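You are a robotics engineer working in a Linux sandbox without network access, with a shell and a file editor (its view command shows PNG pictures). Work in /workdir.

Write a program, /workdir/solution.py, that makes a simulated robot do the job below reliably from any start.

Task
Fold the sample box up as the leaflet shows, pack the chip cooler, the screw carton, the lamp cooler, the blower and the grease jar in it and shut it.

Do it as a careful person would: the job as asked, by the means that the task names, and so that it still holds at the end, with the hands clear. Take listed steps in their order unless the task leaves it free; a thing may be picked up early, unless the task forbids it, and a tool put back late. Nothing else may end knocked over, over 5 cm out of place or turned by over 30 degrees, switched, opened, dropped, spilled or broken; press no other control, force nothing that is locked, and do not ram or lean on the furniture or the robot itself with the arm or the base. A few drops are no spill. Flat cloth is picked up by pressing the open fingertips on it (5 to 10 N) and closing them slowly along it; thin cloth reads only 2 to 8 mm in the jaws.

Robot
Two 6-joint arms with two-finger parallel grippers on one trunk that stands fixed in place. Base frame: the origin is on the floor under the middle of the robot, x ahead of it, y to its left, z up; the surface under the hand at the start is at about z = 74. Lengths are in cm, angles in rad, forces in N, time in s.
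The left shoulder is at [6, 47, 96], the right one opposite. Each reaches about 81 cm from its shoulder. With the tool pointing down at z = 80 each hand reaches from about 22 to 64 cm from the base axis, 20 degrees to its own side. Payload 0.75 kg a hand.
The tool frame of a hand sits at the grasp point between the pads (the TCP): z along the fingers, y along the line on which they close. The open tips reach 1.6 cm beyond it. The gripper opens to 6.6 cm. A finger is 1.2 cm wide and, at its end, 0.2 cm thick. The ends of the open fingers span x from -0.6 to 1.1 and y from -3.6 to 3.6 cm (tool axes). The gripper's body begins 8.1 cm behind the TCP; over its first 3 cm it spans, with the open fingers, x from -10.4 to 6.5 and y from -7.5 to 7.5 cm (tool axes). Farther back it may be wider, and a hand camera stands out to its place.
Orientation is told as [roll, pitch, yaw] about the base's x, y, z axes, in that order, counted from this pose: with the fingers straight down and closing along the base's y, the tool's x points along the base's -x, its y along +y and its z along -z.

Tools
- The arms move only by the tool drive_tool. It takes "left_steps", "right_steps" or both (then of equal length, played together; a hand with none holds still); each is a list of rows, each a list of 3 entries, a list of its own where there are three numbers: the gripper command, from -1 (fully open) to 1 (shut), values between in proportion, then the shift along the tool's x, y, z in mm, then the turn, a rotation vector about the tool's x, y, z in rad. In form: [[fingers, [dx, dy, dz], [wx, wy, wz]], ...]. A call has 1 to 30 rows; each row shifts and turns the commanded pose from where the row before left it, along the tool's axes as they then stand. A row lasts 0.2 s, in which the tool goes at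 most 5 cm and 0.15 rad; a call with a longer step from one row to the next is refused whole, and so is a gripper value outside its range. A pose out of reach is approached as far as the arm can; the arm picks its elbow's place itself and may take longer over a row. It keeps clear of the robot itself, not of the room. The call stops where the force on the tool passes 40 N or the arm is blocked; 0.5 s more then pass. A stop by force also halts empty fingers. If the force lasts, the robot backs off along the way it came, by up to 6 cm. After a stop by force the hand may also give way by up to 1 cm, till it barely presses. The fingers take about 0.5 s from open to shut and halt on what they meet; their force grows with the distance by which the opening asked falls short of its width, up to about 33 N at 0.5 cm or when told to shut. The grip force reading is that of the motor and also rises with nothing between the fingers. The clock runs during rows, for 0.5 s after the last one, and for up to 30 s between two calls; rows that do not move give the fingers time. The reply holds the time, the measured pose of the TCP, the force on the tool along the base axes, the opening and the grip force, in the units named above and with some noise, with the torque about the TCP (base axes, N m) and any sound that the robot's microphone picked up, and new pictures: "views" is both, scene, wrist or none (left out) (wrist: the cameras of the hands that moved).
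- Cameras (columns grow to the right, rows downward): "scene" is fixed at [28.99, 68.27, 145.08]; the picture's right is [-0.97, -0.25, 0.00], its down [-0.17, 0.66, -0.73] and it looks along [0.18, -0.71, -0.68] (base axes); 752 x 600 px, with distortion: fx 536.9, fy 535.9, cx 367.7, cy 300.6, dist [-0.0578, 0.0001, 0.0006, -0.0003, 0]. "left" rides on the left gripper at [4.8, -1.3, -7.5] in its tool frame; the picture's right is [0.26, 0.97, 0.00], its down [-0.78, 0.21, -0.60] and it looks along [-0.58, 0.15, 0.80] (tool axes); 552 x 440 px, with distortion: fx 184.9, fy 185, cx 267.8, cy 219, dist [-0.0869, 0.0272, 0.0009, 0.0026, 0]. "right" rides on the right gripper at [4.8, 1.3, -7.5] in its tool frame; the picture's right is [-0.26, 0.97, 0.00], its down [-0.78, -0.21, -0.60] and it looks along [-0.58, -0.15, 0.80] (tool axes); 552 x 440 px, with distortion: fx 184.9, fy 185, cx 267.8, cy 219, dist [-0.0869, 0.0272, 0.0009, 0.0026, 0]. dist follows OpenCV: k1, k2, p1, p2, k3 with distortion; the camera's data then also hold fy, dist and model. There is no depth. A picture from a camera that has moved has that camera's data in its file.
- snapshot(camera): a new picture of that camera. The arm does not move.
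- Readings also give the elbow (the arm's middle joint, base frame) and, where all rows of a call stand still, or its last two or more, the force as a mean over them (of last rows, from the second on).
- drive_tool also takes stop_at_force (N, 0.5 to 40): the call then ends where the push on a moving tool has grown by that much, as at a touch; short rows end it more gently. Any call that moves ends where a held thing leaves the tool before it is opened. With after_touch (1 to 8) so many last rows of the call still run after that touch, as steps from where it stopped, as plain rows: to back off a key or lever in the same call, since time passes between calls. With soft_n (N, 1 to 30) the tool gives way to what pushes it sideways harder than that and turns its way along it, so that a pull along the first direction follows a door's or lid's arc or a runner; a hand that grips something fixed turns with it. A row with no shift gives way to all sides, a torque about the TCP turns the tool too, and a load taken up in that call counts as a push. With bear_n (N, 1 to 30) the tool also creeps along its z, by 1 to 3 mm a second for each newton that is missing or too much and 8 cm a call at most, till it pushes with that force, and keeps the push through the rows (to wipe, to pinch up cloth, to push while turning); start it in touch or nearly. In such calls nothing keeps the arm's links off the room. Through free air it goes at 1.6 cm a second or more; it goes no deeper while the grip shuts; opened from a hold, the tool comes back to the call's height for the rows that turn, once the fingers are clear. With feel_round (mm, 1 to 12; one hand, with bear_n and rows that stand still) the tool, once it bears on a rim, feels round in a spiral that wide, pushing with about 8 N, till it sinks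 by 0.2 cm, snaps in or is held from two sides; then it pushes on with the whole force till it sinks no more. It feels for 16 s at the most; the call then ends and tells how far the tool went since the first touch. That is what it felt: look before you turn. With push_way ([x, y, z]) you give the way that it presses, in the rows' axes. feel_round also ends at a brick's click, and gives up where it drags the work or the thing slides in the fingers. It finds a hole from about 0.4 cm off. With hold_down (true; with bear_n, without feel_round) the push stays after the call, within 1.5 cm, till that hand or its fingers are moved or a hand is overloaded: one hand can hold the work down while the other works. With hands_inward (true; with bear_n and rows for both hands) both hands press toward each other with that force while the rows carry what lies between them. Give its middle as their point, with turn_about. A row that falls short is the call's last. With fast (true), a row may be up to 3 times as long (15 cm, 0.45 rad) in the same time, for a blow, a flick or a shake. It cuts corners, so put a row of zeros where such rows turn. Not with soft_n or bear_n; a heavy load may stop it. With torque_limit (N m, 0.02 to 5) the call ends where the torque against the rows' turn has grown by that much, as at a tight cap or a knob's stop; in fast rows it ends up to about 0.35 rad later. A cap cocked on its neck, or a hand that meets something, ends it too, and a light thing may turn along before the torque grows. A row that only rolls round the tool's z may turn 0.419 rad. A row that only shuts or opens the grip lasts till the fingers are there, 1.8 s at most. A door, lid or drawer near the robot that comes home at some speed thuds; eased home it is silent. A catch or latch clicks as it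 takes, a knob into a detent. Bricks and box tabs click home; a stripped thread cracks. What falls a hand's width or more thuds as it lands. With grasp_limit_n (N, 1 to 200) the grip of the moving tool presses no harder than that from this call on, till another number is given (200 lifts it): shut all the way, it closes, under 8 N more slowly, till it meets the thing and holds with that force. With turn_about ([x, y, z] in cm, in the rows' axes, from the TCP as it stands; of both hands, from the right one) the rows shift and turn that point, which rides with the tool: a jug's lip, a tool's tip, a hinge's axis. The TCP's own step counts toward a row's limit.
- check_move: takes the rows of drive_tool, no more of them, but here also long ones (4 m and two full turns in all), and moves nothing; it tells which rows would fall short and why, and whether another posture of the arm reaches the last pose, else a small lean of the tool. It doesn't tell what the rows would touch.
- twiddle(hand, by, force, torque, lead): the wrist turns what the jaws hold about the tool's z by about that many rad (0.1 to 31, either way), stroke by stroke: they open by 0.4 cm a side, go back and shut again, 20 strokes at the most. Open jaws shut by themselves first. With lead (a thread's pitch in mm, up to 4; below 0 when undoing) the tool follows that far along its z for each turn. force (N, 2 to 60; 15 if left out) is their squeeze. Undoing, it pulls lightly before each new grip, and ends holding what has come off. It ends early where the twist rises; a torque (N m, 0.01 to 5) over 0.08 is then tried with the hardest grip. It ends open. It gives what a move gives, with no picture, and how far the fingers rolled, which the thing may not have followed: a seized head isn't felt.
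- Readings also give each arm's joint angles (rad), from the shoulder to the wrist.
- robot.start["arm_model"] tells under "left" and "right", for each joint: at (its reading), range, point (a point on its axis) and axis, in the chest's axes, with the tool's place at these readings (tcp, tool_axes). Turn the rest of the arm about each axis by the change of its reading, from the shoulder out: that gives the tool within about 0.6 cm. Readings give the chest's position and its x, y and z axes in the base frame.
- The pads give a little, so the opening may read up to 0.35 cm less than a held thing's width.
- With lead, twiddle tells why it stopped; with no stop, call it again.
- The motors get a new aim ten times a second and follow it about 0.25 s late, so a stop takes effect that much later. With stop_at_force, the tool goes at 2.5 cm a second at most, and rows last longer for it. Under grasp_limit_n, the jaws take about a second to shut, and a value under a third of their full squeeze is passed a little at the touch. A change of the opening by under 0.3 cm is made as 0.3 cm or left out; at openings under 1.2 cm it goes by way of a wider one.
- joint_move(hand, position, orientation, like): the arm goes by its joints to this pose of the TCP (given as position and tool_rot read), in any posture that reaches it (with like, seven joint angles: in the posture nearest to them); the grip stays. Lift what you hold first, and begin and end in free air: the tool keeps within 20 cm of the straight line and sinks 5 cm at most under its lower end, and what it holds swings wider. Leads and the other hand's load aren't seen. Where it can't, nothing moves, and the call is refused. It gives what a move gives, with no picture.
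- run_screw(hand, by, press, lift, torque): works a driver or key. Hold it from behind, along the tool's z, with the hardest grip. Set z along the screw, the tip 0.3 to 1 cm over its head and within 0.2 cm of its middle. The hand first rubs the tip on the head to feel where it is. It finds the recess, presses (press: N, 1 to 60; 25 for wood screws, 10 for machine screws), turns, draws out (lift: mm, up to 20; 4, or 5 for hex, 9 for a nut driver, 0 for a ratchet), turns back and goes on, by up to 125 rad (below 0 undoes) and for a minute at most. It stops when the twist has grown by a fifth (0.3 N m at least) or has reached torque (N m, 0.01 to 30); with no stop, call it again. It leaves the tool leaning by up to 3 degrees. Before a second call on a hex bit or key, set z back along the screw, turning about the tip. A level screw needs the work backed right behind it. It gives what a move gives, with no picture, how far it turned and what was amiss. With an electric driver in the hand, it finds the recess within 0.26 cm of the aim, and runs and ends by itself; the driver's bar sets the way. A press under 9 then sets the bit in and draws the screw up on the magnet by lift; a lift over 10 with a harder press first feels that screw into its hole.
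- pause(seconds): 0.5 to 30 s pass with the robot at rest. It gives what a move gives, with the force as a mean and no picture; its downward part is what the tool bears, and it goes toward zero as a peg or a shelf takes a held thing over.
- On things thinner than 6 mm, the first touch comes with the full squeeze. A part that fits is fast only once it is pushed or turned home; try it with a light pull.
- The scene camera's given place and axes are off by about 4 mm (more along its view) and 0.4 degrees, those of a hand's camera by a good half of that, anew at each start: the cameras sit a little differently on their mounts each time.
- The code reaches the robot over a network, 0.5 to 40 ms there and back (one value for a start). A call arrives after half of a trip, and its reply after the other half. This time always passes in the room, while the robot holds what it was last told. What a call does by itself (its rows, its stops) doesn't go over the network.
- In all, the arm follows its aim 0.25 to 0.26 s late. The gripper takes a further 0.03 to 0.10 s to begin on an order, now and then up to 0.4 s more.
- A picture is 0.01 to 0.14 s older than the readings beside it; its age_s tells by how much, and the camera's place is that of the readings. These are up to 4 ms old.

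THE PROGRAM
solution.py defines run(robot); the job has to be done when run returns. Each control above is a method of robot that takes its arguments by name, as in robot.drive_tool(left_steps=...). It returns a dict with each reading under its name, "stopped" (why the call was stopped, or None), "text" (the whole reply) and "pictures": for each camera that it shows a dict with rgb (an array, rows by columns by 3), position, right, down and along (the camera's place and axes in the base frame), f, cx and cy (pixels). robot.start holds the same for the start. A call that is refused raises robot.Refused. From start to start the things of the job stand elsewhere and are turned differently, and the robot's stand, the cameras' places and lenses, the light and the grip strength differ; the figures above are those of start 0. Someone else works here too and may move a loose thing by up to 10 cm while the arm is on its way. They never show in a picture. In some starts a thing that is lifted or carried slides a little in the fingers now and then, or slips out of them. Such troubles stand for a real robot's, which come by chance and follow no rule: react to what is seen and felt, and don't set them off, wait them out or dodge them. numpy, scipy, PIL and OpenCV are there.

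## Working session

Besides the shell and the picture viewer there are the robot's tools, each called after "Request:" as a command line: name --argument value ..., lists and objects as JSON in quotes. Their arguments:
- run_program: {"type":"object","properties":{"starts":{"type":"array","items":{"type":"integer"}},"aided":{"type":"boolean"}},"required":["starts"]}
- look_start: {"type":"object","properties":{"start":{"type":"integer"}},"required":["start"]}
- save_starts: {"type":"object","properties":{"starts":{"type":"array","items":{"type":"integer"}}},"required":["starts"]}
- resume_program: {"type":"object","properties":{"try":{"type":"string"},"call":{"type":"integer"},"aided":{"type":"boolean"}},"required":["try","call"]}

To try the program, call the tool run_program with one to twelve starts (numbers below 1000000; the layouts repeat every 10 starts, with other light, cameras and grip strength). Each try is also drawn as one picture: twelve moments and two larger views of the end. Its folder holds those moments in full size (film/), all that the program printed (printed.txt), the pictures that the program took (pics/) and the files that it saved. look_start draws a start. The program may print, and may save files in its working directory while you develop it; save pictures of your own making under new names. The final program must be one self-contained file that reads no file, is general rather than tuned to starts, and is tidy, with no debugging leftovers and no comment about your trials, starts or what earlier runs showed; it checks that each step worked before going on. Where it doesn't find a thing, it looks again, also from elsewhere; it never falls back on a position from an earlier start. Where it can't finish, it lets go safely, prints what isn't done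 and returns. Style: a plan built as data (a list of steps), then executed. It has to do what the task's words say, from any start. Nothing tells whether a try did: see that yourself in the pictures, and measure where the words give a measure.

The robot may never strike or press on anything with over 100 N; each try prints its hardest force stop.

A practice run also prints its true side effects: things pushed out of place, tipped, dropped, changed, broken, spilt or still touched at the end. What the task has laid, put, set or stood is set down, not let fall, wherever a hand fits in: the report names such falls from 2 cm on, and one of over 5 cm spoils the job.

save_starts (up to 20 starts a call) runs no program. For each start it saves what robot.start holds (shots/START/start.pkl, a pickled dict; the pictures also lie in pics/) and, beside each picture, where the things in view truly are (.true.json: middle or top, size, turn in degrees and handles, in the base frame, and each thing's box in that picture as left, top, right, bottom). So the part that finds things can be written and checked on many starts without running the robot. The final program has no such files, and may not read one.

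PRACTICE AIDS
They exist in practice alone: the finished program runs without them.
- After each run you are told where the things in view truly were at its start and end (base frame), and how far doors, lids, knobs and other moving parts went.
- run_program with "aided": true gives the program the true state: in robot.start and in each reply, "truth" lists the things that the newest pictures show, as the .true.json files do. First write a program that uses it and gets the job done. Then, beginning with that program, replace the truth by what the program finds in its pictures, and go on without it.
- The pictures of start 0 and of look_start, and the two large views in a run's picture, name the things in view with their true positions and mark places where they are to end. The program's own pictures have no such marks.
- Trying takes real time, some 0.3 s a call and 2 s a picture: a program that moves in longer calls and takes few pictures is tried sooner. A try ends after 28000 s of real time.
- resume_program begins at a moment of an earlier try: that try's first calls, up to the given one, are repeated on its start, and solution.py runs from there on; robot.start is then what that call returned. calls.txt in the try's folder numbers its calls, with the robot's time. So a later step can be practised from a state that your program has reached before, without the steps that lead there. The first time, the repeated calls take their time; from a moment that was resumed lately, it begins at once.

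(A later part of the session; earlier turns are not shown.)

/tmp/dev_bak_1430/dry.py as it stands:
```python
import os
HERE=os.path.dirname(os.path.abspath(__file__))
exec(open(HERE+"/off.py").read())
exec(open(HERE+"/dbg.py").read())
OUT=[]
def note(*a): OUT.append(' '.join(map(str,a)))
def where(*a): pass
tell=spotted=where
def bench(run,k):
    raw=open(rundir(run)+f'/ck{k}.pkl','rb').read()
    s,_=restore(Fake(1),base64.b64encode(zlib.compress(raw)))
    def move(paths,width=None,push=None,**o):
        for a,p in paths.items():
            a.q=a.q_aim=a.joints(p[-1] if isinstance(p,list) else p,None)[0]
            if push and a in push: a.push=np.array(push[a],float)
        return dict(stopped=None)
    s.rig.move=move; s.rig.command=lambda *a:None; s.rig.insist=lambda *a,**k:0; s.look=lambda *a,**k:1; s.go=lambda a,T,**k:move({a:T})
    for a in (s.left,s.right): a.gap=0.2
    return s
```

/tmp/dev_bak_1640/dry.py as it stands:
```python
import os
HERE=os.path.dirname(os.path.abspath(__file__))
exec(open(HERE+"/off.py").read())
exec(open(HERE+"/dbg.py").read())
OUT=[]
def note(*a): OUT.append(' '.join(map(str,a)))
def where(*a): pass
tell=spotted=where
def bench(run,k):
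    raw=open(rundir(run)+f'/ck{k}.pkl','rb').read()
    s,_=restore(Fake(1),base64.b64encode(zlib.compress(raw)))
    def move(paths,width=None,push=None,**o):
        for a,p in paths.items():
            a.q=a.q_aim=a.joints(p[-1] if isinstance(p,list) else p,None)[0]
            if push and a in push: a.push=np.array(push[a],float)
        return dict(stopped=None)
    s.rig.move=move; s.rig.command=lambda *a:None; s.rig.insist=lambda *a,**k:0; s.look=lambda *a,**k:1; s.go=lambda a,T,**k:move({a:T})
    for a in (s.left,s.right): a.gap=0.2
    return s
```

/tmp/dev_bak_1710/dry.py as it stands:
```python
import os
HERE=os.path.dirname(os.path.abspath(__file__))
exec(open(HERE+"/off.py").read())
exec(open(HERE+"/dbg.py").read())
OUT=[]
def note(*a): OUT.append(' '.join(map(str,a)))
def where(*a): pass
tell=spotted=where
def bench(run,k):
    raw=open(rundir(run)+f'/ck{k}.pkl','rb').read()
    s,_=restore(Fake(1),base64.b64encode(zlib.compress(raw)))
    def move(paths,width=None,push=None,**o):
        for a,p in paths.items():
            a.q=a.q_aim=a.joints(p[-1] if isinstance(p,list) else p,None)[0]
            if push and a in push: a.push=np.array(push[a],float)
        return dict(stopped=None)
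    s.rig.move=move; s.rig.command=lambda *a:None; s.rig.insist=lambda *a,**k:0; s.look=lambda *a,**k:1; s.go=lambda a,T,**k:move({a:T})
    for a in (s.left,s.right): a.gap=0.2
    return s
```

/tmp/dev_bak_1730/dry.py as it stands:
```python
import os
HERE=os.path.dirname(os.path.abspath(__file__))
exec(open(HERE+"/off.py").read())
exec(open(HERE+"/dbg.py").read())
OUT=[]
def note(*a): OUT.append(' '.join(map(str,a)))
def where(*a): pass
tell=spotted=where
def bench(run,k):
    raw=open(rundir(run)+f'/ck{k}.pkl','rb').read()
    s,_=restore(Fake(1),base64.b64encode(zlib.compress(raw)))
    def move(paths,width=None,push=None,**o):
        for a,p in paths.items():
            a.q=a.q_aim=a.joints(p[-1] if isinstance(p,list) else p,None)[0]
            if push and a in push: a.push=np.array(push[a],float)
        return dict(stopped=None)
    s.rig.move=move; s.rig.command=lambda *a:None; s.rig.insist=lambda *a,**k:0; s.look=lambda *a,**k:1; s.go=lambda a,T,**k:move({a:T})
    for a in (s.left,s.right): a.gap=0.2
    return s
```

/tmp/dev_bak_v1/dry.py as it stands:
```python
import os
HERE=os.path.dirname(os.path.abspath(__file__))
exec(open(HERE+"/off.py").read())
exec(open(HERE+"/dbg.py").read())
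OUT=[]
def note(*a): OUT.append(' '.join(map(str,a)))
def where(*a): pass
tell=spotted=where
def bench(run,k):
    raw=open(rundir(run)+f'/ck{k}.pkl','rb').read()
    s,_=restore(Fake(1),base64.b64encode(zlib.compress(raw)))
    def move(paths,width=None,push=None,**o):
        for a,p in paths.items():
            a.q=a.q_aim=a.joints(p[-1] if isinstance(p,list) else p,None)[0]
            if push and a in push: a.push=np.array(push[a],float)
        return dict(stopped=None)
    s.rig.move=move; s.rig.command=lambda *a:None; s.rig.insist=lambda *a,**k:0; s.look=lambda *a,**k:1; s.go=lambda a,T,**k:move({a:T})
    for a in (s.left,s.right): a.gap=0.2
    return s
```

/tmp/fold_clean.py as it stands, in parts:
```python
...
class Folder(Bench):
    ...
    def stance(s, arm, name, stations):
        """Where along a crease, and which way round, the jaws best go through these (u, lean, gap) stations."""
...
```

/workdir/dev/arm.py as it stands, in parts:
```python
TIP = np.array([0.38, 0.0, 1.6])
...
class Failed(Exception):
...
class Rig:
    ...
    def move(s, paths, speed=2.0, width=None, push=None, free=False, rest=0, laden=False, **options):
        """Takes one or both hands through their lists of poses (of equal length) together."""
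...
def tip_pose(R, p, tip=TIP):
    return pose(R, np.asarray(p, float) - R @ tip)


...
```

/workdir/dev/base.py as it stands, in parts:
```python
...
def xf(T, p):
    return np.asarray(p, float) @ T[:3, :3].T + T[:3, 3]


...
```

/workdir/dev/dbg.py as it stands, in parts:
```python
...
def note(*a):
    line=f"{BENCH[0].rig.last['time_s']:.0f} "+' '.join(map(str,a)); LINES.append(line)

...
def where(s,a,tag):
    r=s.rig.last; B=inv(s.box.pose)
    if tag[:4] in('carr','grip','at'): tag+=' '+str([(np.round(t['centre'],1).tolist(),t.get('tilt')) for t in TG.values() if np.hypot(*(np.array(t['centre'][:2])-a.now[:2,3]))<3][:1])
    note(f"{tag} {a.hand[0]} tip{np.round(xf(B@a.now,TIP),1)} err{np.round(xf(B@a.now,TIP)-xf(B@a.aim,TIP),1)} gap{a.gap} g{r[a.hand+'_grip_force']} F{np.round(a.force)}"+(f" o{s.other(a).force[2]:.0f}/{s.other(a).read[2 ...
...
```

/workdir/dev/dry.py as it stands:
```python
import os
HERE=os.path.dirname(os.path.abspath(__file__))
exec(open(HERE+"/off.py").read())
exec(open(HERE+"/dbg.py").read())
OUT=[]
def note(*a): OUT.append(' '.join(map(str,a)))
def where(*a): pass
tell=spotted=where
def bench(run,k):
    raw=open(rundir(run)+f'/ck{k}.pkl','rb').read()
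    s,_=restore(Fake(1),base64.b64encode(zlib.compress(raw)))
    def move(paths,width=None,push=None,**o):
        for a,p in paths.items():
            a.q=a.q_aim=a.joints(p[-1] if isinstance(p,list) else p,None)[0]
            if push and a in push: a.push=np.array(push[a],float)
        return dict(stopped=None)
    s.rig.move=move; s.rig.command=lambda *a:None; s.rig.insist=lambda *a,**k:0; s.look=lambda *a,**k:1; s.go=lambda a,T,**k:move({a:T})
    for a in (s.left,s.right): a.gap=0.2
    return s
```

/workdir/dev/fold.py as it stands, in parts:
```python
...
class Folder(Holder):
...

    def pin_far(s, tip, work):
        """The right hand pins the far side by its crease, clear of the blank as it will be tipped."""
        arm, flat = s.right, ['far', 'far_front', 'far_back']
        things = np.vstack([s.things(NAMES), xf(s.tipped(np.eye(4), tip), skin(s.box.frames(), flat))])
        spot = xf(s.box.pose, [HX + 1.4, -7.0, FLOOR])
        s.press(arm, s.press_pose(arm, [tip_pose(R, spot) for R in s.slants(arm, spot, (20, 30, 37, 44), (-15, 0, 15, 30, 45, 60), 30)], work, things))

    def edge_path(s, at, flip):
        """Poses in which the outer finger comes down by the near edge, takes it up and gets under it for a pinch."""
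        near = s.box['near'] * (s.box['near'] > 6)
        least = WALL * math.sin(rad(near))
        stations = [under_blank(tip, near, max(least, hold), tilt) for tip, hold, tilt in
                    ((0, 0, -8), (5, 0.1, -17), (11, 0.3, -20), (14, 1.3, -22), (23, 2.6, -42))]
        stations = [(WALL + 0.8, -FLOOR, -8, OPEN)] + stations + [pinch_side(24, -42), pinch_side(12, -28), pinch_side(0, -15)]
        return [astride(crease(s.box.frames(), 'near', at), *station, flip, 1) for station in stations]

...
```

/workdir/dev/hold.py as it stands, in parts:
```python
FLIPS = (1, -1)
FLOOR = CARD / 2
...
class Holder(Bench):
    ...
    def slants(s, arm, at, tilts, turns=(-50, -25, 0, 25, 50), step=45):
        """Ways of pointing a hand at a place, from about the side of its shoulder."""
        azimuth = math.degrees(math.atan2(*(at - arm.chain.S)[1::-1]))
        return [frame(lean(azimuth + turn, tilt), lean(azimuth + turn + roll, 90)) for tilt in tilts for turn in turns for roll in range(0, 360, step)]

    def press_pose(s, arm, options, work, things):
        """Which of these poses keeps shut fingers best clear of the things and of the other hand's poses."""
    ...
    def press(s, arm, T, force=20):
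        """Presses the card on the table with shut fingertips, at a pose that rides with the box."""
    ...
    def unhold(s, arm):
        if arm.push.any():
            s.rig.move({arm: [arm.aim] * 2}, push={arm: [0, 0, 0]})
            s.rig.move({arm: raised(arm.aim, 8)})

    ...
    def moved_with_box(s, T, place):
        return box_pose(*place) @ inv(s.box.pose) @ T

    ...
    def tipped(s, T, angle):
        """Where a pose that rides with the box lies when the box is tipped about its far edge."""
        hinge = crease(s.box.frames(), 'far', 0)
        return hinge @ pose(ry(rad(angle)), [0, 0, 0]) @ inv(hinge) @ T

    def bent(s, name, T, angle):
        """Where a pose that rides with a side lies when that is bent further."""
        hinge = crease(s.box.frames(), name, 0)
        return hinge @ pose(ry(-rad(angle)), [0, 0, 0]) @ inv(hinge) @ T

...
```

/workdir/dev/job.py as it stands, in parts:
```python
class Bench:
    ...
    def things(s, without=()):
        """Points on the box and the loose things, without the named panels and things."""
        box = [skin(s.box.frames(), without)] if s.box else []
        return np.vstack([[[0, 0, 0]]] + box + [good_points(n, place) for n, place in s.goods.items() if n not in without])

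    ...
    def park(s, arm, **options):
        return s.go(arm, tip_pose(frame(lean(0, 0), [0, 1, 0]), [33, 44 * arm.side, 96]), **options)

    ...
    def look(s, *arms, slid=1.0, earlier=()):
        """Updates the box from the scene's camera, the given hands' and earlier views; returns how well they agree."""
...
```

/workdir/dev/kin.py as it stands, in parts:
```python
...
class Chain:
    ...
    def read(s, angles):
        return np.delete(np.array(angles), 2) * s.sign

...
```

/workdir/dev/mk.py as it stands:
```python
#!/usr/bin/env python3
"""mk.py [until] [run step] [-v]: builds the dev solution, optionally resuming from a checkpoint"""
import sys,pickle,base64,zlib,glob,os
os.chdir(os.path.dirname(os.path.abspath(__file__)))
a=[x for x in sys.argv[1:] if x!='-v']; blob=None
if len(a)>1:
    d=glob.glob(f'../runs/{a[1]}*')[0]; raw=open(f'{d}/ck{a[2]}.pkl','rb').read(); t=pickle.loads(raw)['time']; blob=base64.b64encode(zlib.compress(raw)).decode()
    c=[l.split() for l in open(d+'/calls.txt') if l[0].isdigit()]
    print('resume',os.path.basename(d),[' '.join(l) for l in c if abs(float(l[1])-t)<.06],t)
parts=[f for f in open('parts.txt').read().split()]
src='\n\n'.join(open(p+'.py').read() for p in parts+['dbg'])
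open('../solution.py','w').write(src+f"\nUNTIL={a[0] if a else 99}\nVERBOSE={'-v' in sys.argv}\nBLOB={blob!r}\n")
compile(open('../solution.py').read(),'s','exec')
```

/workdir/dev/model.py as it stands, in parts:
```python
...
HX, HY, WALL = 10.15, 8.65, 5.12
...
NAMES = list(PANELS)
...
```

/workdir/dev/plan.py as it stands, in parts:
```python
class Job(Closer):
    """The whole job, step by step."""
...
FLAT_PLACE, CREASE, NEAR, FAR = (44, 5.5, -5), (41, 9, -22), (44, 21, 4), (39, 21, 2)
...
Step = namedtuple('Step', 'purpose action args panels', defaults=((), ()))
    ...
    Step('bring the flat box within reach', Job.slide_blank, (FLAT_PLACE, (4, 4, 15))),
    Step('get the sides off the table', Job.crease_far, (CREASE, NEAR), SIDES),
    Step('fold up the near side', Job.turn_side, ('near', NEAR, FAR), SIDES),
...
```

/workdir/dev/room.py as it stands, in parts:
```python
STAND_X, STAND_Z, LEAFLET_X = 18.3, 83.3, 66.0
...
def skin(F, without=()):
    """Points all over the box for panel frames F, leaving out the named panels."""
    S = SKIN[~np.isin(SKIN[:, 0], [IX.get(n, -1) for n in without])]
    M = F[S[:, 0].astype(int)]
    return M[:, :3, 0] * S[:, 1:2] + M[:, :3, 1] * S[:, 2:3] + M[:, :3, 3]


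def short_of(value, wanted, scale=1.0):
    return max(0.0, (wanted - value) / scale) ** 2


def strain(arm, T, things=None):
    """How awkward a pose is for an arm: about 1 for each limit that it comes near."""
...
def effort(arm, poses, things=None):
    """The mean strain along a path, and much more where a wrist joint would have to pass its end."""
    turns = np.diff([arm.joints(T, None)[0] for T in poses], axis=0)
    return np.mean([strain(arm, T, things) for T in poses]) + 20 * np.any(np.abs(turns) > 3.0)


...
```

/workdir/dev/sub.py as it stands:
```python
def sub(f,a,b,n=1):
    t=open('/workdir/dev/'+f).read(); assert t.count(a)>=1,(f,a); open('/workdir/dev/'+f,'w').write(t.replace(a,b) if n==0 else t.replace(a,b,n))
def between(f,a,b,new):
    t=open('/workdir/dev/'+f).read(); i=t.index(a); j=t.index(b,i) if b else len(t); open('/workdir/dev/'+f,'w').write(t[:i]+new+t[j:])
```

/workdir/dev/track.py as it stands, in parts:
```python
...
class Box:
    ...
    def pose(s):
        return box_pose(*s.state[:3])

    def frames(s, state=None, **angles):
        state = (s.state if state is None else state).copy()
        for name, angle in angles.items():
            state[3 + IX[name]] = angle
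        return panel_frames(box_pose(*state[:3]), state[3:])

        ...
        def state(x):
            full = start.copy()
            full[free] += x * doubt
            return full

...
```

```bash
cd /workdir/runs/126_start315; sed -n 1,45p notes.txt | cut -c1-200; tail -12 notes.txt | cut -c1-200
```

```text
371 == 3 slide_blank (44, 5.5, -5)
378 look#0 322 1.00 [45.2  9.1 25. ]  | d[ 0.5  0.2 -0. ] 
382 held l tip[-0.1  7.   0.2] err[-0.1  0.  -0.1] gap0.0 g23.0 F[ 9. -5. 10.]  [44.7  8.9 25. ] 
391 look#1 412 0.87 [45.2  9.2 25.1]  | d[0.5 0.3 0.1] 
395 held r tip[ 0.1 -6.8  0.4] err[0.1 0.2 0. ] gap0.0 g25.3 F[ 8. 10.  8.] o8/76.26  [44.7  8.9 25. ] 
398 slid l tip[-0.1  7.4  0.2] err[-0.1  0.4 -0.1] gap0.0 g22.8 F[-14.  12.  13.] o-3/75.54  [44.7  8.4 23. ] 
400 slid r tip[-0.3 -6.9  0.3] err[-0.3  0.1 -0.1] gap0.0 g25.9 F[ 7.  9. -1.]  [44.7  8.3 23. ] 
402 look#2 528 0.88 [45.1  8.5 23.4]  | d[0.5 0.2 0.4] 
423 look#3 307 1.00 [45.1  8.5 23.4]  | d[0.5 0.2 0.4] 
427 held l tip[0.1 7.1 0.2] err[ 0.1  0.1 -0.1] gap0.0 g25.5 F[ 6. -3. 10.]  [44.6  8.3 23. ] 
436 look#4 387 0.85 [45.1  8.5 23.4]  | d[0.5 0.2 0.4] 
440 held r tip[ 0.2 -7.   0.5] err[0.2 0.  0. ] gap0.0 g25.8 F[6. 6. 6.] o8/76.27  [44.6  8.3 23. ] 
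442 slid l tip[-0.2  7.4  0.2] err[-0.2  0.4 -0.1] gap0.0 g25.8 F[-15.  12.  14.] o0/75.51  [44.5  7.9 22. ] 
444 slid r tip[-0.3 -7.2  0.2] err[-0.3 -0.2 -0.2] gap0.0 g24.9 F[ 6.  9. -0.]  [44.5  7.9 22. ] 
447 look#5 590 0.88 [45.   8.2 22.2]  | d[0.5 0.3 0.2] 
467 look#6 305 1.00 [45.   8.1 22.1]  | d[0.5 0.2 0.1] 
471 held l tip[-0.2  7.1  0.2] err[-0.2  0.1 -0.1] gap0.0 g26.1 F[ 2. -1. 15.]  [44.6  7.9 22. ] 
476 look#7 351 0.70 [44.9  8.1 22. ]  | d[ 0.3  0.2 -0. ] 
480 held r tip[ 0.1 -6.9  0.4] err[ 0.1  0.1 -0. ] gap0.0 g26.0 F[ 0. -1.  5.] o12/76.26  [44.6  7.9 22. ] 
483 slid l tip[-0.2  7.4  0.2] err[-0.3  0.4 -0.1] gap0.0 g25.6 F[-16.  10.  12.] o0/75.74  [44.5  7.5 21. ] 
485 slid r tip[-0.1 -7.2  0.2] err[-0.1 -0.2 -0.2] gap0.0 g25.9 F[ 8. 12.  0.]  [44.5  7.5 21. ] 
487 look#8 591 0.91 [45.   7.8 20.9]  | d[ 0.5  0.3 -0.1] 
506 look#9 311 1.00 [45.   7.8 20.8]  | d[ 0.5  0.3 -0.2] 
510 held l tip[-0.1  7.   0.2] err[-0.1 -0.  -0.1] gap0.0 g23.4 F[ 8. -4. 12.]  [44.5  7.5 21. ] 
514 look#10 408 0.88 [44.9  7.8 20.8]  | d[ 0.4  0.3 -0.2] 
518 held r tip[ 0.1 -6.8  0.4] err[0.1 0.2 0. ] gap0.0 g25.4 F[4. 4. 9.] o9/76.28  [44.5  7.5 21. ] 
521 slid l tip[-0.4  7.2  0.2] err[-0.4  0.3 -0.1] gap0.0 g23.8 F[-17.  11.  12.] o-4/75.78  [44.4  7.  19. ] 
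523 slid r tip[-0.  -7.4  0.2] err[-0.  -0.4 -0.2] gap0.0 g25.3 F[10. 11. -2.]  [44.5  7.  19. ] 
526 look#11 613 0.91 [44.9  7.3 19.4]  | d[0.4 0.3 0.4] 
537 SETBACK the flat box could not be slid to where the hands reach it
558 look#12 498 0.97 [44.9  7.2 19.4]  | d[0.4 0.2 0.4] 
558 look#13 491 0.97 [44.9  7.2 19.4]  | d[0.4 0.2 0.4] 
558 look#14 497 0.97 [44.9  7.2 19.4]  | d[0.4 0.2 0.4] 
558 look#15 468 0.96 [44.9  7.2 19.4]  | d[0.4 0.2 0.4] 
565 look#16 298 1.00 [44.9  7.3 19.4]  | d[0.4 0.3 0.4] 
569 held l tip[-0.2  6.9  0.2] err[-0.2 -0.1 -0.1] gap0.0 g25.8 F[11. -7. 10.]  [44.5  7.  19. ] 
574 look#17 406 0.85 [44.9  7.3 19.4]  | d[0.5 0.3 0.4] 
578 held r tip[ 0.3 -6.9  0.4] err[0.3 0.1 0. ] gap0.0 g25.1 F[ 0. -1.  8.] o6/76.26  [44.4  7.  19. ] 
580 slid l tip[-0.4  7.2  0.2] err[-0.4  0.2 -0.1] gap0.0 g25.6 F[-16.   9.  11.] o-1/75.76  [44.3  6.7 18. ] 
582 slid r tip[-0.1 -7.6  0.2] err[-0.1 -0.6 -0.2] gap0.0 g26.2 F[ 9. 10. -2.]  [44.3  6.7 18. ] 
585 look#18 673 0.88 [44.8  6.9 18.2]  | d[0.5 0.2 0.2] 
603 look#19 314 1.00 [44.8  6.9 18.1]  | d[0.5 0.2 0.1] 
607 held l tip[-0.1  6.9  0.2] err[-0.1 -0.1 -0.1] gap0.0 g25.8 F[ 8. -6. 12.]  [44.3  6.7 18. ] 
612 look#20 379 0.84 [44.7  7.  18.2]  | d[0.4 0.3 0.2] 
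616 held r tip[-0.1 -6.8  0.2] err[-0.1  0.2 -0.1] gap0.0 g25.9 F[-13. -14.  11.] o9/76.27  [44.3  6.7 18. ] 
1004 slid l tip[-0.8  6.9  0.2] err[-0.8 -0.1 -0.1] gap0.0 g25.7 F[-18.   8.  10.] o0/75.56  [44.   5.6 13. ] 
1006 slid r tip[ 0.6 -7.5  0.2] err[ 0.6 -0.5 -0. ] gap0.0 g25.5 F[13. 12.  2.]  [44.   5.6 13. ] 
1008 look#56 600 0.91 [44.4  5.9 13.6]  | d[0.4 0.2 0.6] 
1026 look#57 321 1.00 [44.4  5.9 13.6]  | d[0.4 0.2 0.6] 
1030 held l tip[-0.3  6.9  0.2] err[-0.3 -0.1 -0.1] gap0.0 g26.4 F[ 4. -2.  8.]  [44.   5.7 13. ] 
1035 look#58 245 0.58 x10 [44.2  6.5 13.6]  | d[0.2 0.8 0.6] 
1040 held r tip[ 0.2 -7.   0.2] err[ 0.2 -0.  -0. ] gap0.0 g25.7 F[-2. -2.  9.] o9/76.28  [44.   5.7 13. ] 
1042 slid l tip[-0.6  6.5  0.2] err[-0.6  0.1 -0.1] gap0.0 g25.6 F[-18.   8.  11.] o-1/75.55  [44.   5.6 13. ] 
1045 slid r tip[ 0.3 -7.4  0.2] err[ 0.3 -0.4 -0. ] gap0.0 g25.6 F[12. 12.  1.]  [44.   5.6 13. ] 
1047 look#59 558 0.90 [44.4  5.8 13.2]  | d[0.4 0.2 0.2] 
1059 SETBACK the flat box could not be slid to where the hands reach it
1064 END  | ch[-10.1 -29.4   1.1] sc[ -3.7 -39.6   1. ] la[ -0.4 -26.1   1.1] bl[  9.9 -28.1   0.9] gr[ -3.1 -32.6   1.3]
```

```bash
cd /workdir/dev; cat > /tmp/pin.py <<'E'
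__file__="/workdir/dev/x"; exec(open("/workdir/dev/dry.py").read())
s=bench('125_start315',3)
for a in (s.left,s.right): a.offsets,a.shift=np.zeros(6),np.zeros(3)
def pin():
    arm=s.right; spot=xf(s.box.pose,[HX+1.4,-7.0,FLOOR])
    return min(strain(arm,tip_pose(R,spot)) for R in s.slants(arm,spot,(30,37,44),(-15,0,15,30),30))
def later(T):
    return [s.moved_with_box(P, place) for P, place in zip((s.tipped(s.bent('near', T, -50), 58), s.bent('near', T, 69)), (CREASE,NEAR))]
def cost(stance):
    path = s.edge_path(*stance)
    return 4 * effort(s.left, path[:2] + path[3::2] + later(path[-1]), s.things(NAMES)) + (stance[0] / 8) ** 2
s.goods={}
for y in (1,4.5,8):
  print('y',y)
  for x in (39,41,43,45,47,49):
    out=[]
    for yaw in (-30,-20,-10,0,10,15,20,25,30):
        s.box.state[:3]=x,y,yaw
        out.append(f"{pin():5.1f}/{min(cost((at,f)) for at in (-3,0,3,6) for f in FLIPS):4.1f}")
    print(x,' '.join(out))
E
python3 /tmp/pin.py
```

```text
y 1
39   0.0/ 2.4   0.0/ 3.9   0.0/ 8.3   0.0/12.5   0.0/12.6   0.0/12.1   0.1/13.1   0.4/14.0   0.6/14.4
41   0.0/ 2.1   0.0/ 2.1   0.0/ 3.0   0.0/ 4.1   0.1/ 4.7   0.2/ 5.5   0.5/ 5.4   0.7/ 6.7   0.9/ 8.5
43   0.0/ 2.1   0.0/ 2.1   0.0/ 2.1   0.0/ 2.1   0.3/ 2.1   0.6/ 2.1   0.8/ 3.2   1.2/ 3.2   1.8/ 4.3
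45   0.0/ 2.2   0.0/ 2.1   0.0/ 2.1   0.1/ 2.1   0.7/ 2.1   1.0/ 2.3   1.6/ 2.3   2.4/ 2.9   3.0/ 5.2
47   0.0/ 2.2   0.0/ 2.1   0.1/ 2.1   0.6/ 2.1   1.3/ 2.2   2.1/ 2.3   2.8/ 2.4   4.0/ 3.6   6.2/ 6.7
49   0.0/ 2.3   0.0/ 2.1   0.5/ 2.1   1.0/ 2.1   2.6/ 2.3   3.5/ 2.4   5.6/ 2.9   9.1/ 4.9  13.8/ 8.8
y 4.5
39   0.0/ 2.5   0.0/ 3.9   0.0/ 8.3   0.0/12.5   0.2/10.8   0.5/ 9.5   0.7/ 9.0   1.0/ 7.7   1.6/ 8.5
41   0.0/ 2.2   0.0/ 2.1   0.0/ 3.0   0.1/ 4.1   0.6/ 4.4   0.8/ 4.0   1.3/ 3.5   2.0/ 4.1   2.7/ 3.8
43   0.0/ 2.3   0.0/ 2.1   0.0/ 2.1   0.4/ 2.1   0.9/ 2.1   1.6/ 2.1   2.4/ 2.1   3.1/ 2.1   4.7/ 2.6
45   0.0/ 2.4   0.0/ 2.1   0.1/ 2.1   0.7/ 2.1   1.9/ 2.1   2.7/ 2.1   3.9/ 2.1   6.3/ 2.3  10.1/ 2.4
47   0.0/ 2.6   0.1/ 2.1   0.6/ 2.1   1.4/ 2.1   3.1/ 2.1   5.0/ 2.1   8.5/ 2.1  13.7/ 2.3  21.4/ 2.5
49   0.0/ 2.7   0.4/ 2.1   1.0/ 2.1   2.6/ 2.1   6.5/ 2.1  11.4/ 2.1  18.3/ 2.3  37.1/ 2.3  38.9/ 3.0
y 8
39   0.0/ 2.8   0.0/ 3.9   0.0/ 8.3   0.3/12.5   0.8/10.7   1.4/ 8.7   2.2/ 6.4   2.9/ 5.6   4.4/ 4.5
41   0.0/ 2.5   0.0/ 2.1   0.1/ 3.0   0.6/ 4.1   1.6/ 4.4   2.5/ 4.0   3.3/ 3.2   5.4/ 2.4   8.9/ 2.7
43   0.0/ 2.6   0.0/ 2.1   0.4/ 2.1   1.0/ 2.1   2.7/ 2.1   3.9/ 2.1   6.7/ 2.1  11.3/ 2.1  17.8/ 2.1
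45   0.0/ 2.8   0.1/ 2.1   0.7/ 2.1   2.1/ 2.1   4.7/ 2.1   8.3/ 2.1  14.0/ 2.1  23.4/ 2.1  38.0/ 2.1
47   0.0/ 2.9   0.6/ 2.1   1.4/ 2.1   3.3/ 2.1  10.3/ 2.1  17.3/ 2.1  37.1/ 2.1  39.1/ 2.1  41.0/ 2.1
49   0.3/ 3.1   0.9/ 2.1   2.6/ 2.1   7.0/ 2.1  22.1/ 2.1  38.1/ 2.1  40.1/ 2.1  42.2/ 2.1  44.4/ 2.3
```

```bash
cd /workdir/dev; cp /tmp/dev_bak_v1/fold.py /tmp/dev_bak_v1/plan.py .; python3 - <<'E'
from sub import *
between('fold.py','''    def pin_far(s, tip, work):''','''    def edge_path''','''    def pin_poses(s):
        spot = xf(s.box.pose, [HX + 1.4, -7.0, FLOOR])
        return [tip_pose(R, spot) for R in s.slants(s.right, spot, (20, 30, 37, 44), (-15, 0, 15, 30, 45, 60), 30)]

    def pin_far(s, tip, work):
        """The right hand pins the far side by its crease, clear of the blank as it will be tipped."""
        flat = ['far', 'far_front', 'far_back']
        things = np.vstack([s.things(NAMES), xf(s.tipped(np.eye(4), tip), skin(s.box.frames(), flat))])
        s.press(s.right, s.press_pose(s.right, s.pin_poses(), work, things))

    def draw_blank(s):
        """While the flat blank lies too far off for the right hand to pin it, the left draws it nearer by its far edge."""
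        arm = s.left

        def stroke(at, R):
            return [tip_pose(R, p) for p in xf(s.box.pose, [[HX + WALL + beyond, at, -FLOOR] for beyond in (1.6, -1.5)])]

        def cost(way):
            poses = stroke(*way)
            return effort(arm, poses) + short_of(LEAFLET_X - xf(poses[0], TIP)[0], 2, 0.5) + 3 * (1 + poses[0][2, 2]) + 0.3 * way[0]
        for attempt in range(5):
            if min(strain(s.right, T) for T in s.pin_poses()) < 4:
                return
            way = min(((at, R) for at in (-6, -3, 0, 3) for R in s.slants(arm, xf(s.box.pose, [HX + WALL, at, 0]), (15, 25, 35), (-25, 0, 25))), key=cost)
            note('draw', way[0], round(cost(way), 1), round(min(strain(s.right, T) for T in s.pin_poses()), 1))
            s.press(arm, stroke(*way)[0], 5)
            s.rig.move({arm: stroke(*way)[1]}, speed=0.6, rest=1)
            where(s, arm, 'drawn')
            s.unhold(arm)
            s.box.state[:2] -= s.box.pose[:2, 0]
            s.park(arm)
            s.look(slid=3.0)
        raise Failed('the flat box could not be drawn within reach')

''')
sub('plan.py','''    Step('get the sides off''','''    Step('bring the flat box within reach', Job.draw_blank),
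    Step('get the sides off''')
E
echo "$(cat parts.main) exp" > parts.txt; ./mk.py 6 125_start315 3; cp parts.main parts.txt; cat track.py | sed -n 60,161p
```

```text
resume 125_start315 ['162 371.0 s drive_tool'] 371.0
        tint = f[..., 1] - f[..., 0]
        uv, n = s.ridges(np.hypot(*np.gradient(tint)), tint, 4.0)
        inside = uv - 4 * n
        good = (sample(view.green, uv + 3 * n) > 0.8) & (sample(view.card, inside) > 0.3) & (sample(view.light, uv - 2 * n) > 70)
        uv, n = [v[good][::1 + good.sum() // 600] for v in (uv, n)]
        (s.edge, near), beyond = s.cast(uv), s.cast(uv + 2 * n)[0]
        s.edge, s.beyond = s.edge[near], beyond[near]
        s.band = np.linalg.norm(s.edge - s.beyond, axis=1)
        warm = (f[..., 0] - f[..., 2]) / (f[..., 0] + 20)
        thin = cv2.morphologyEx(np.maximum(warm, -0.03), cv2.MORPH_TOPHAT, np.ones((13, 13), np.uint8))
        crest = (thin > 0.08) & (view.light > 50) & (view.white < 220) & (thin >= 0.9 * cv2.dilate(thin, np.ones((3, 3), np.uint8)))
        uv = np.argwhere(crest)[:, ::-1]
        s.brown = s.cast(uv[::1 + len(uv) // 400])[0]

    def cast(s, uv):
        """Unit rays through pixels, and whether they meet the table where the work goes on."""
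        d = units(s.view.rays(uv)) if len(uv) else np.zeros((0, 3))
        P = s.eye + d * ((TABLE - s.eye[2]) / np.minimum(d[:, 2], -1e-3))[:, None]
        x, aside = P[:, 0], np.abs(P[:, 1])
        return d.astype(np.float32), (x > 30.3) & (x < np.where(aside < 24, 65, 72)) & (aside < 61)

    @staticmethod
    def ridges(slope, tint, least):
        """Pixels where the tint changes fastest, and the way in which it grows."""
        at = np.argwhere(slope > least)
        uv = at[:, ::-1].astype(float)
        n = units(np.stack(np.gradient(tint)[::-1], -1)[at[:, 0], at[:, 1]])
        a, b, c = [sample(slope, uv + k * n) for k in (-1, 0, 1)]
        top = (b >= a) & (b > c)
        return (uv + n * ((c - a) / (2 * (2 * b - a - c) + 1e-6))[:, None])[top], n[top]

    def score(s, F, blur):
        near = np.exp(-(off_cut(F, s.eye, s.brown) / blur) ** 2).sum()
        return s.label[cover(F, s.eye, s.grid) > 0].sum() + 0.15 * near

    def misses(s, F):
        return np.r_[cover(F, s.eye, s.beyond) + s.band, off_cut(F, s.eye, s.brown)] / s.pixel


class Box:
    """The box's place (x, y, yaw) and its crease angles, as last seen or expected."""

    def __init__(s, place):
        s.state = np.r_[place, np.zeros(len(NAMES))]
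        s.doubt = np.zeros(len(s.state))

    def __getitem__(s, name):
        return s.state[3 + IX[name]]

    def expect(s, name, angle, doubt):
        s.state[3 + IX[name]], s.doubt[3 + IX[name]] = angle, doubt

    @property
    def pose(s):
        return box_pose(*s.state[:3])

    def frames(s, state=None, **angles):
        state = (s.state if state is None else state).copy()
        for name, angle in angles.items():
            state[3 + IX[name]] = angle
        return panel_frames(box_pose(*state[:3]), state[3:])

    def fit(s, sights, slid=1.5):
        """Fits the state to the sights; returns how many boundary points agree with it, and their share."""
        s.doubt[:3] = slid, slid, 3 * slid
        free, start = np.flatnonzero(s.doubt > 0), s.state.copy()
        doubt = s.doubt[free]

        def state(x):
            full = start.copy()
            full[free] += x * doubt
            return full

        def worth(x, blur):
            F = s.frames(state(x))
            return sum(v.score(F, blur) for v in sights) - 1.5 * x @ x
        x = np.zeros(len(free))
        axes, vague = np.eye(len(start))[:, free], np.r_[[True] * 3, s.doubt[3:] > 4]
        ways = [axes[k] * s.doubt[k] for k in np.flatnonzero(vague)]
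        ways += [(axes[i] - axes[j]) * min(s.doubt[[i, j]]) for i, j in IN_LINE if vague[i] and vague[j]]
        for size, blur in ((0.7, 0.06), (0.5, 0.05), (0.25, 0.03), (0.1, 0.02)):
            for way in ways:
                steps = np.linspace(-3, 3, 7 + 2 * int(size * way.max() / 6))
                x = max((x + size * j * way / doubt for j in steps), key=lambda c: worth(c, blur))
        for scale in (4.0, 1.5, 0.8):
            def residuals(c):
                F = s.frames(state(c))
                m = np.concatenate([v.misses(F) for v in sights]) / scale
                return np.r_[0.5 * m / np.sqrt(1 + m * m / 4), c]
            x = least_squares(residuals, x, jac=lambda c: slopes(residuals, c, 0.004), max_nfev=8).x
        J = slopes(residuals, x, 0.02)
        s.state, s.spread = state(x), np.zeros(len(start))
        s.spread[free] = np.sqrt(np.diag(np.linalg.inv(J.T @ J))) * doubt
        s.doubt[free] = np.clip(3 * s.spread[free], 2, doubt)
        F = s.frames()
        m = np.abs(np.concatenate([v.misses(F)[:len(v.edge)] for v in sights]))
        return np.sum(m < 2), np.sum(m < 2) / max(1, np.sum(m < 20))


def slopes(f, x, step):
    y = f(x)
    return np.array([(f(x + step * e) - y) / step for e in np.eye(len(x))]).T
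```

Request:
resume_program --try "125_start315" --call 162 --aided true

```text
start 315: the program ran to its end; ended at 641 s after 158 calls; force stops 3, the hardest at 40 N; side effects: none; picture: runs/127_start315/film.png
truly, at the start (base frame, cm): sample box middle [44.3, 5.5, 74.1], turned -1.0 degrees; chip cooler middle [40.8, -25.3, 75.2], turned -91.0 degrees; sample box inside top [44.3, 5.7, 74.3], turned -1.0 degrees; screw carton middle [49.3, -33.8, 75.1], turned -88.0 degrees; lamp cooler middle [49.5, -19.9, 75.2], turned -71.0 degrees; blower middle [60.0, -19.5, 75.0], turned -92.0 degrees; grease jar middle [48.3, -26.9, 75.4], turned -87.0 degrees; sample box left side middle [31.6, 5.6, 74.1], turned to 0.0 degrees (shut 90.0, open 0.0); sample box left back ear middle [31.8, 16.8, 74.1], turned to 0.0 degrees (shut 90.0, open 0.0); sample box left front ear middle [31.5, -5.6, 74.1], turned to -0.0 degrees (shut 90.0, open 0.0); sample box inner wall middle [44.1, -11.5, 74.1], turned to -0.0 degrees (shut 90.0, open 0.0); sample box back wall middle [44.5, 16.7, 74.1], turned to -0.0 degrees (shut 90.0, open 0.0); sample box front wall middle [44.2, -5.7, 74.1], turned to -0.0 degrees (shut 90.0, open 0.0); sample box wall top middle [44.2, -8.6, 74.1], turned to -0.0 degrees (shut 90.0, open 0.0); sample box left lid wing middle [32.9, 27.9, 74.1], turned to 0.0 degrees (shut 90.0, open 0.0); sample box lid middle [44.6, 27.4, 74.1], turned to 0.0 degrees (shut 90.0, open 0.0)
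truly, at the end (base frame, cm): sample box middle [39.9, 7.2, 74.2], turned 20.0 degrees; chip cooler middle [40.8, -25.3, 75.2], turned -91.0 degrees; sample box inside top [39.8, 7.4, 74.3], turned 20.0 degrees; screw carton middle [49.3, -33.8, 75.1], turned -88.0 degrees; lamp cooler middle [49.5, -19.9, 75.2], turned -71.0 degrees; blower middle [60.0, -19.5, 75.0], turned -92.0 degrees; grease jar middle [48.3, -26.9, 75.4], turned -87.0 degrees; sample box lid flap middle [29.0, 37.5, 74.2], turned to -0.0 degrees (shut 90.0, open 0.0); sample box right lid wing middle [43.4, 32.1, 74.2], turned to 1.3 degrees (shut 90.0, open 0.0); sample box lid middle [32.5, 27.9, 74.2], turned to 0.2 degrees (shut 90.0, open 0.0); sample box left lid wing middle [21.4, 24.2, 74.2], turned to 0.2 degrees (shut 90.0, open 0.0); sample box back wall middle [36.1, 17.8, 74.2], turned to -0.2 degrees (shut 90.0, open 0.0); sample box right back ear middle [48.1, 22.0, 74.2], turned to 0.3 degrees (shut 90.0, open 0.0); sample box left back ear middle [24.1, 13.5, 74.2], turned to -0.9 degrees (shut 90.0, open 0.0); sample box left front ear middle [31.7, -7.7, 74.2], turned to 0.4 degrees (shut 90.0, open 0.0); sample box right side middle [51.8, 11.5, 74.2], turned to -0.0 degrees (shut 90.0, open 0.0)
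truly, parts that move: sample box left side turns from 90 (shut) to 0 (open) degrees: 0 at the start, 0 to 4.4 on the way, 0.7 at the end; sample box left back ear turns from 90 (shut) to 0 (open) degrees: 0 at the start, -0.9 to 0 on the way, -0.9 at the end; sample box left front ear turns from 90 (shut) to 0 (open) degrees: -0 at the start, -0 to 0.9 on the way, 0.4 at the end; sample box inner wall turns from 90 (shut) to 0 (open) degrees: -0 at the start, -0 to 0.1 on the way, 0.1 at the end; sample box back wall turns from 90 (shut) to 0 (open) degrees: -0 at the start, -0.5 to 3.8 on the way, -0.2 at the end; sample box front wall turns from 90 (shut) to 0 (open) degrees: -0 at the start, -0 to 2.2 on the way, 0.2 at the end; sample box wall top turns from 90 (shut) to 0 (open) degrees: -0 at the start, -0 to 0.1 on the way, 0 at the end; sample box left lid wing turns from 90 (shut) to 0 (open) degrees: 0 at the start, 0 to 0.2 on the way, 0.2 at the end
FAILED 4 a hand was stopped on its way
```

```bash
cd /workdir/runs/127_start315; sed -n 1,60p notes.txt | cut -c1-220
```

```text
371 == 3 draw_blank
371 draw -6 -0.4 37.9
380 look#0 294 0.99 [45.2  9.1 25. ]  | d[0.5 0.2 0. ] 
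384 held l tip[16.8 -6.1  0.2] err[-0.1 -0.1  0.1] gap0.0 g23.0 F[-14.   8.   7.]  [44.7  8.9 25. ] 
386 drawn l tip[14.7 -5.4  0.2] err[0.9 0.6 0.4] gap0.0 g22.8 F[19. -6. -2.]  [43.6  8.7 23. ] 
397 look#1 125 1.00 [43.4  8.6 22.2]  | d[0.5 0.2 0.2] 
397 draw -6 -0.7 13.1
403 look#2 383 0.99 [43.4  8.7 22.3]  | d[0.5 0.3 0.3] 
407 held l tip[16.7 -6.1 -0.1] err[-0.1 -0.1 -0. ] gap0.0 g22.8 F[-5.  3.  8.]  [42.9  8.4 22. ] 
409 drawn l tip[14.6 -5.4  0. ] err[0.8 0.6 0.2] gap0.0 g22.7 F[17. -8. -0.]  [41.7  8.3 21. ] 
416 look#3 117 1.00 x10 [41.8  8.4 20.2]  | d[0.5 0.3 0.2] 
416 draw -6 -0.9 5.2
423 look#4 300 0.99 [41.7  8.4 20.2]  | d[0.4 0.3 0.2] 
428 held l tip[16.9 -6.1 -0.1] err[-0.  -0.1 -0. ] gap0.0 g23.1 F[-0. -0.  7.]  [41.3  8.1 20. ] 
429 drawn l tip[14.6 -5.5  0. ] err[0.8 0.5 0.1] gap0.0 g22.6 F[15. -7. -1.]  [40.1  8.  19. ] 
437 look#5 116 0.97 x10 [40.   8.  17.9]  | d[ 0.4  0.2 -0.1] 
437 == 4 crease_far (41, 9, -22)
437 stance (-3, -1) 4.8
449 look#6 294 0.69 [39.8  8.5 17.9]  | d[ 0.2  0.7 -0.1] 
453 held r tip[11.6 -6.9  0.3] err[ 0.1  0.1 -0.1] gap0.0 g25.7 F[-14. -13.  17.]  [39.6  7.8 18. ] 
453 look#7 341 1.00 [40.   8.1 17.7]  | d[ 0.4  0.3 -0.3] 
456 down l tip[-12.8  -2.2  -0.4] err[-0.   0.8 -0.8] gap6.59 g0.1 F[-2.  4.  4.] o18/75.51  [39.6  7.8 18. ] 
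457 in l tip[-11.8  -2.5  -0.2] err[ 0.2  0.5 -0.6] gap6.59 g1.1 F[-15.  13.   4.] o18/75.50  [39.6  7.8 18. ] 
458 edge l tip[-11.8  -2.5  -0.2] err[ 0.2  0.5 -0.5] gap6.59 g0.3 F[-14.  12.   1.] o18/75.50  [39.6  7.8 18. ] 
460 lifted l tip[-11.4  -2.8   5.6] err[ 0.2  0.2 -0. ] gap6.59 g0.5 F[-7.  1. -7.] o18/75.49 n3 f11 F2 [39.8  7.8 18. ] 
460 STOP drive_tool stopped in row 4 (right hand): the force on the tool passed its limit  [-0.  0.  1.] [-14. -11.   3.]
463 SETBACK a hand was stopped on its way
492 look#8 490 0.96 [40.1  8.  18.3] n2 | d[0.5 0.2 0.3] fW1
492 look#9 485 0.95 [40.1  8.  18.3] n1 | d[0.5 0.2 0.3] fW1
492 look#10 495 0.96 [40.1  8.  18.3] n1 | d[0.5 0.2 0.3] fW1
492 look#11 489 0.96 [40.1  8.  18.3] n1 | d[0.5 0.2 0.3] fW1
492 stance (-1.5, -1) 4.7
504 look#12 270 0.66 [39.9  8.5 18.4] n5 | d[0.3 0.7 0.4] fW1
508 held r tip[11.6 -6.9  0.3] err[ 0.   0.1 -0.1] gap0.0 g25.8 F[11. 12. 16.] fW1 [39.6  7.8 18. ] 
508 look#13 338 1.00 [40.   8.  18.2] n-2 | d[0.4 0.2 0.2] fW1
511 down l tip[-13.   -0.9  -0.4] err[-0.2  0.6 -0.8] gap6.59 g0.0 F[-3.  8.  5.] o16/75.50 fW1 [39.6  7.8 18. ] 
512 in l tip[-11.8  -0.9  -0.2] err[ 0.2  0.6 -0.6] gap6.59 g0.5 F[-14.  12.   2.] o15/75.50 fW1 [39.6  7.8 18. ] 
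513 edge l tip[-11.8  -1.   -0.2] err[ 0.2  0.5 -0.6] gap6.59 g0.6 F[-14.  10.   2.] o16/75.50 fW1 [39.6  7.7 18. ] 
515 lifted l tip[-11.3  -1.1   5.6] err[ 0.3  0.4 -0. ] gap6.59 g1.2 F[-7. -1. -7.] o16/75.50 n3 f12 F2 K3 fW1 [39.8  7.7 19. ] 
515 ODD drive_tool {'right hand out of reach, approached as far as the arm can': 'row 3 (row 3: joint 2 at its end (1 is at the shoulder); short by 0.7 cm and 0.017 rad)'}
517 SETBACK a hand was stopped on its way
546 look#14 529 0.97 [40.2  7.9 18.5]  | d[0.5 0.2 0.5] fW1
546 look#15 525 0.97 [40.2  7.9 18.5]  | d[0.5 0.2 0.5] fW1
546 look#16 534 0.97 [40.2  7.9 18.5]  | d[0.5 0.2 0.5] fW1
546 look#17 535 0.97 [40.2  7.9 18.5]  | d[0.5 0.2 0.5] fW1
546 stance (-3, -1) 4.2
557 look#18 290 0.71 [40.   8.4 18.7] n3 | d[0.3 0.7 0.7] fW1
561 held r tip[11.8 -7.   0.3] err[ 0.2  0.  -0.1] gap0.0 g26.4 F[12. 12. 13.] fW1 [39.7  7.7 18. ] 
561 look#19 358 1.00 [40.2  7.9 18.5] n-3 | d[0.5 0.2 0.5] fW1
564 down l tip[-12.9  -2.3  -0.5] err[-0.1  0.7 -0.8] gap6.59 g0.2 F[-2.  5.  6.] o13/75.50 fW1 [39.7  7.7 18. ] 
565 in l tip[-11.8  -2.4  -0.5] err[ 0.2  0.6 -0.8] gap6.59 g1.2 F[-15.  15.   3.] o15/75.50 fW1 [39.7  7.6 18. ] 
566 edge l tip[-11.8  -2.7  -0.2] err[ 0.2  0.3 -0.5] gap6.59 g0.7 F[-17.  15.   2.] o16/75.49 fW1 [39.7  7.5 19. ] 
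569 lifted l tip[-11.4  -3.1   5.8] err[ 0.3 -0.1  0.2] gap6.59 g0.6 F[ -2. -12.  -6.] o16/75.49 n3 f12 F2 fW1 [39.9  7.3 20. ] 
569 STOP drive_tool stopped in row 4 (right hand): the force on the tool passed its limit  [-1.  1.  1.] [-10.  -8.   3.]
572 SETBACK a hand was stopped on its way
600 look#20 516 0.96 [40.4  7.5 19.4]  | d[0.6 0.2 0.4] fW1
600 look#21 517 0.96 [40.4  7.5 19.4] n-1 | d[0.6 0.2 0.4] fW1
600 look#22 518 0.96 [40.4  7.5 19.4]  | d[0.6 0.2 0.4] fW1
600 look#23 518 0.96 [40.4  7.5 19.4] n-1 | d[0.6 0.2 0.4] fW1
600 stance (-1.5, -1) 4.0
```

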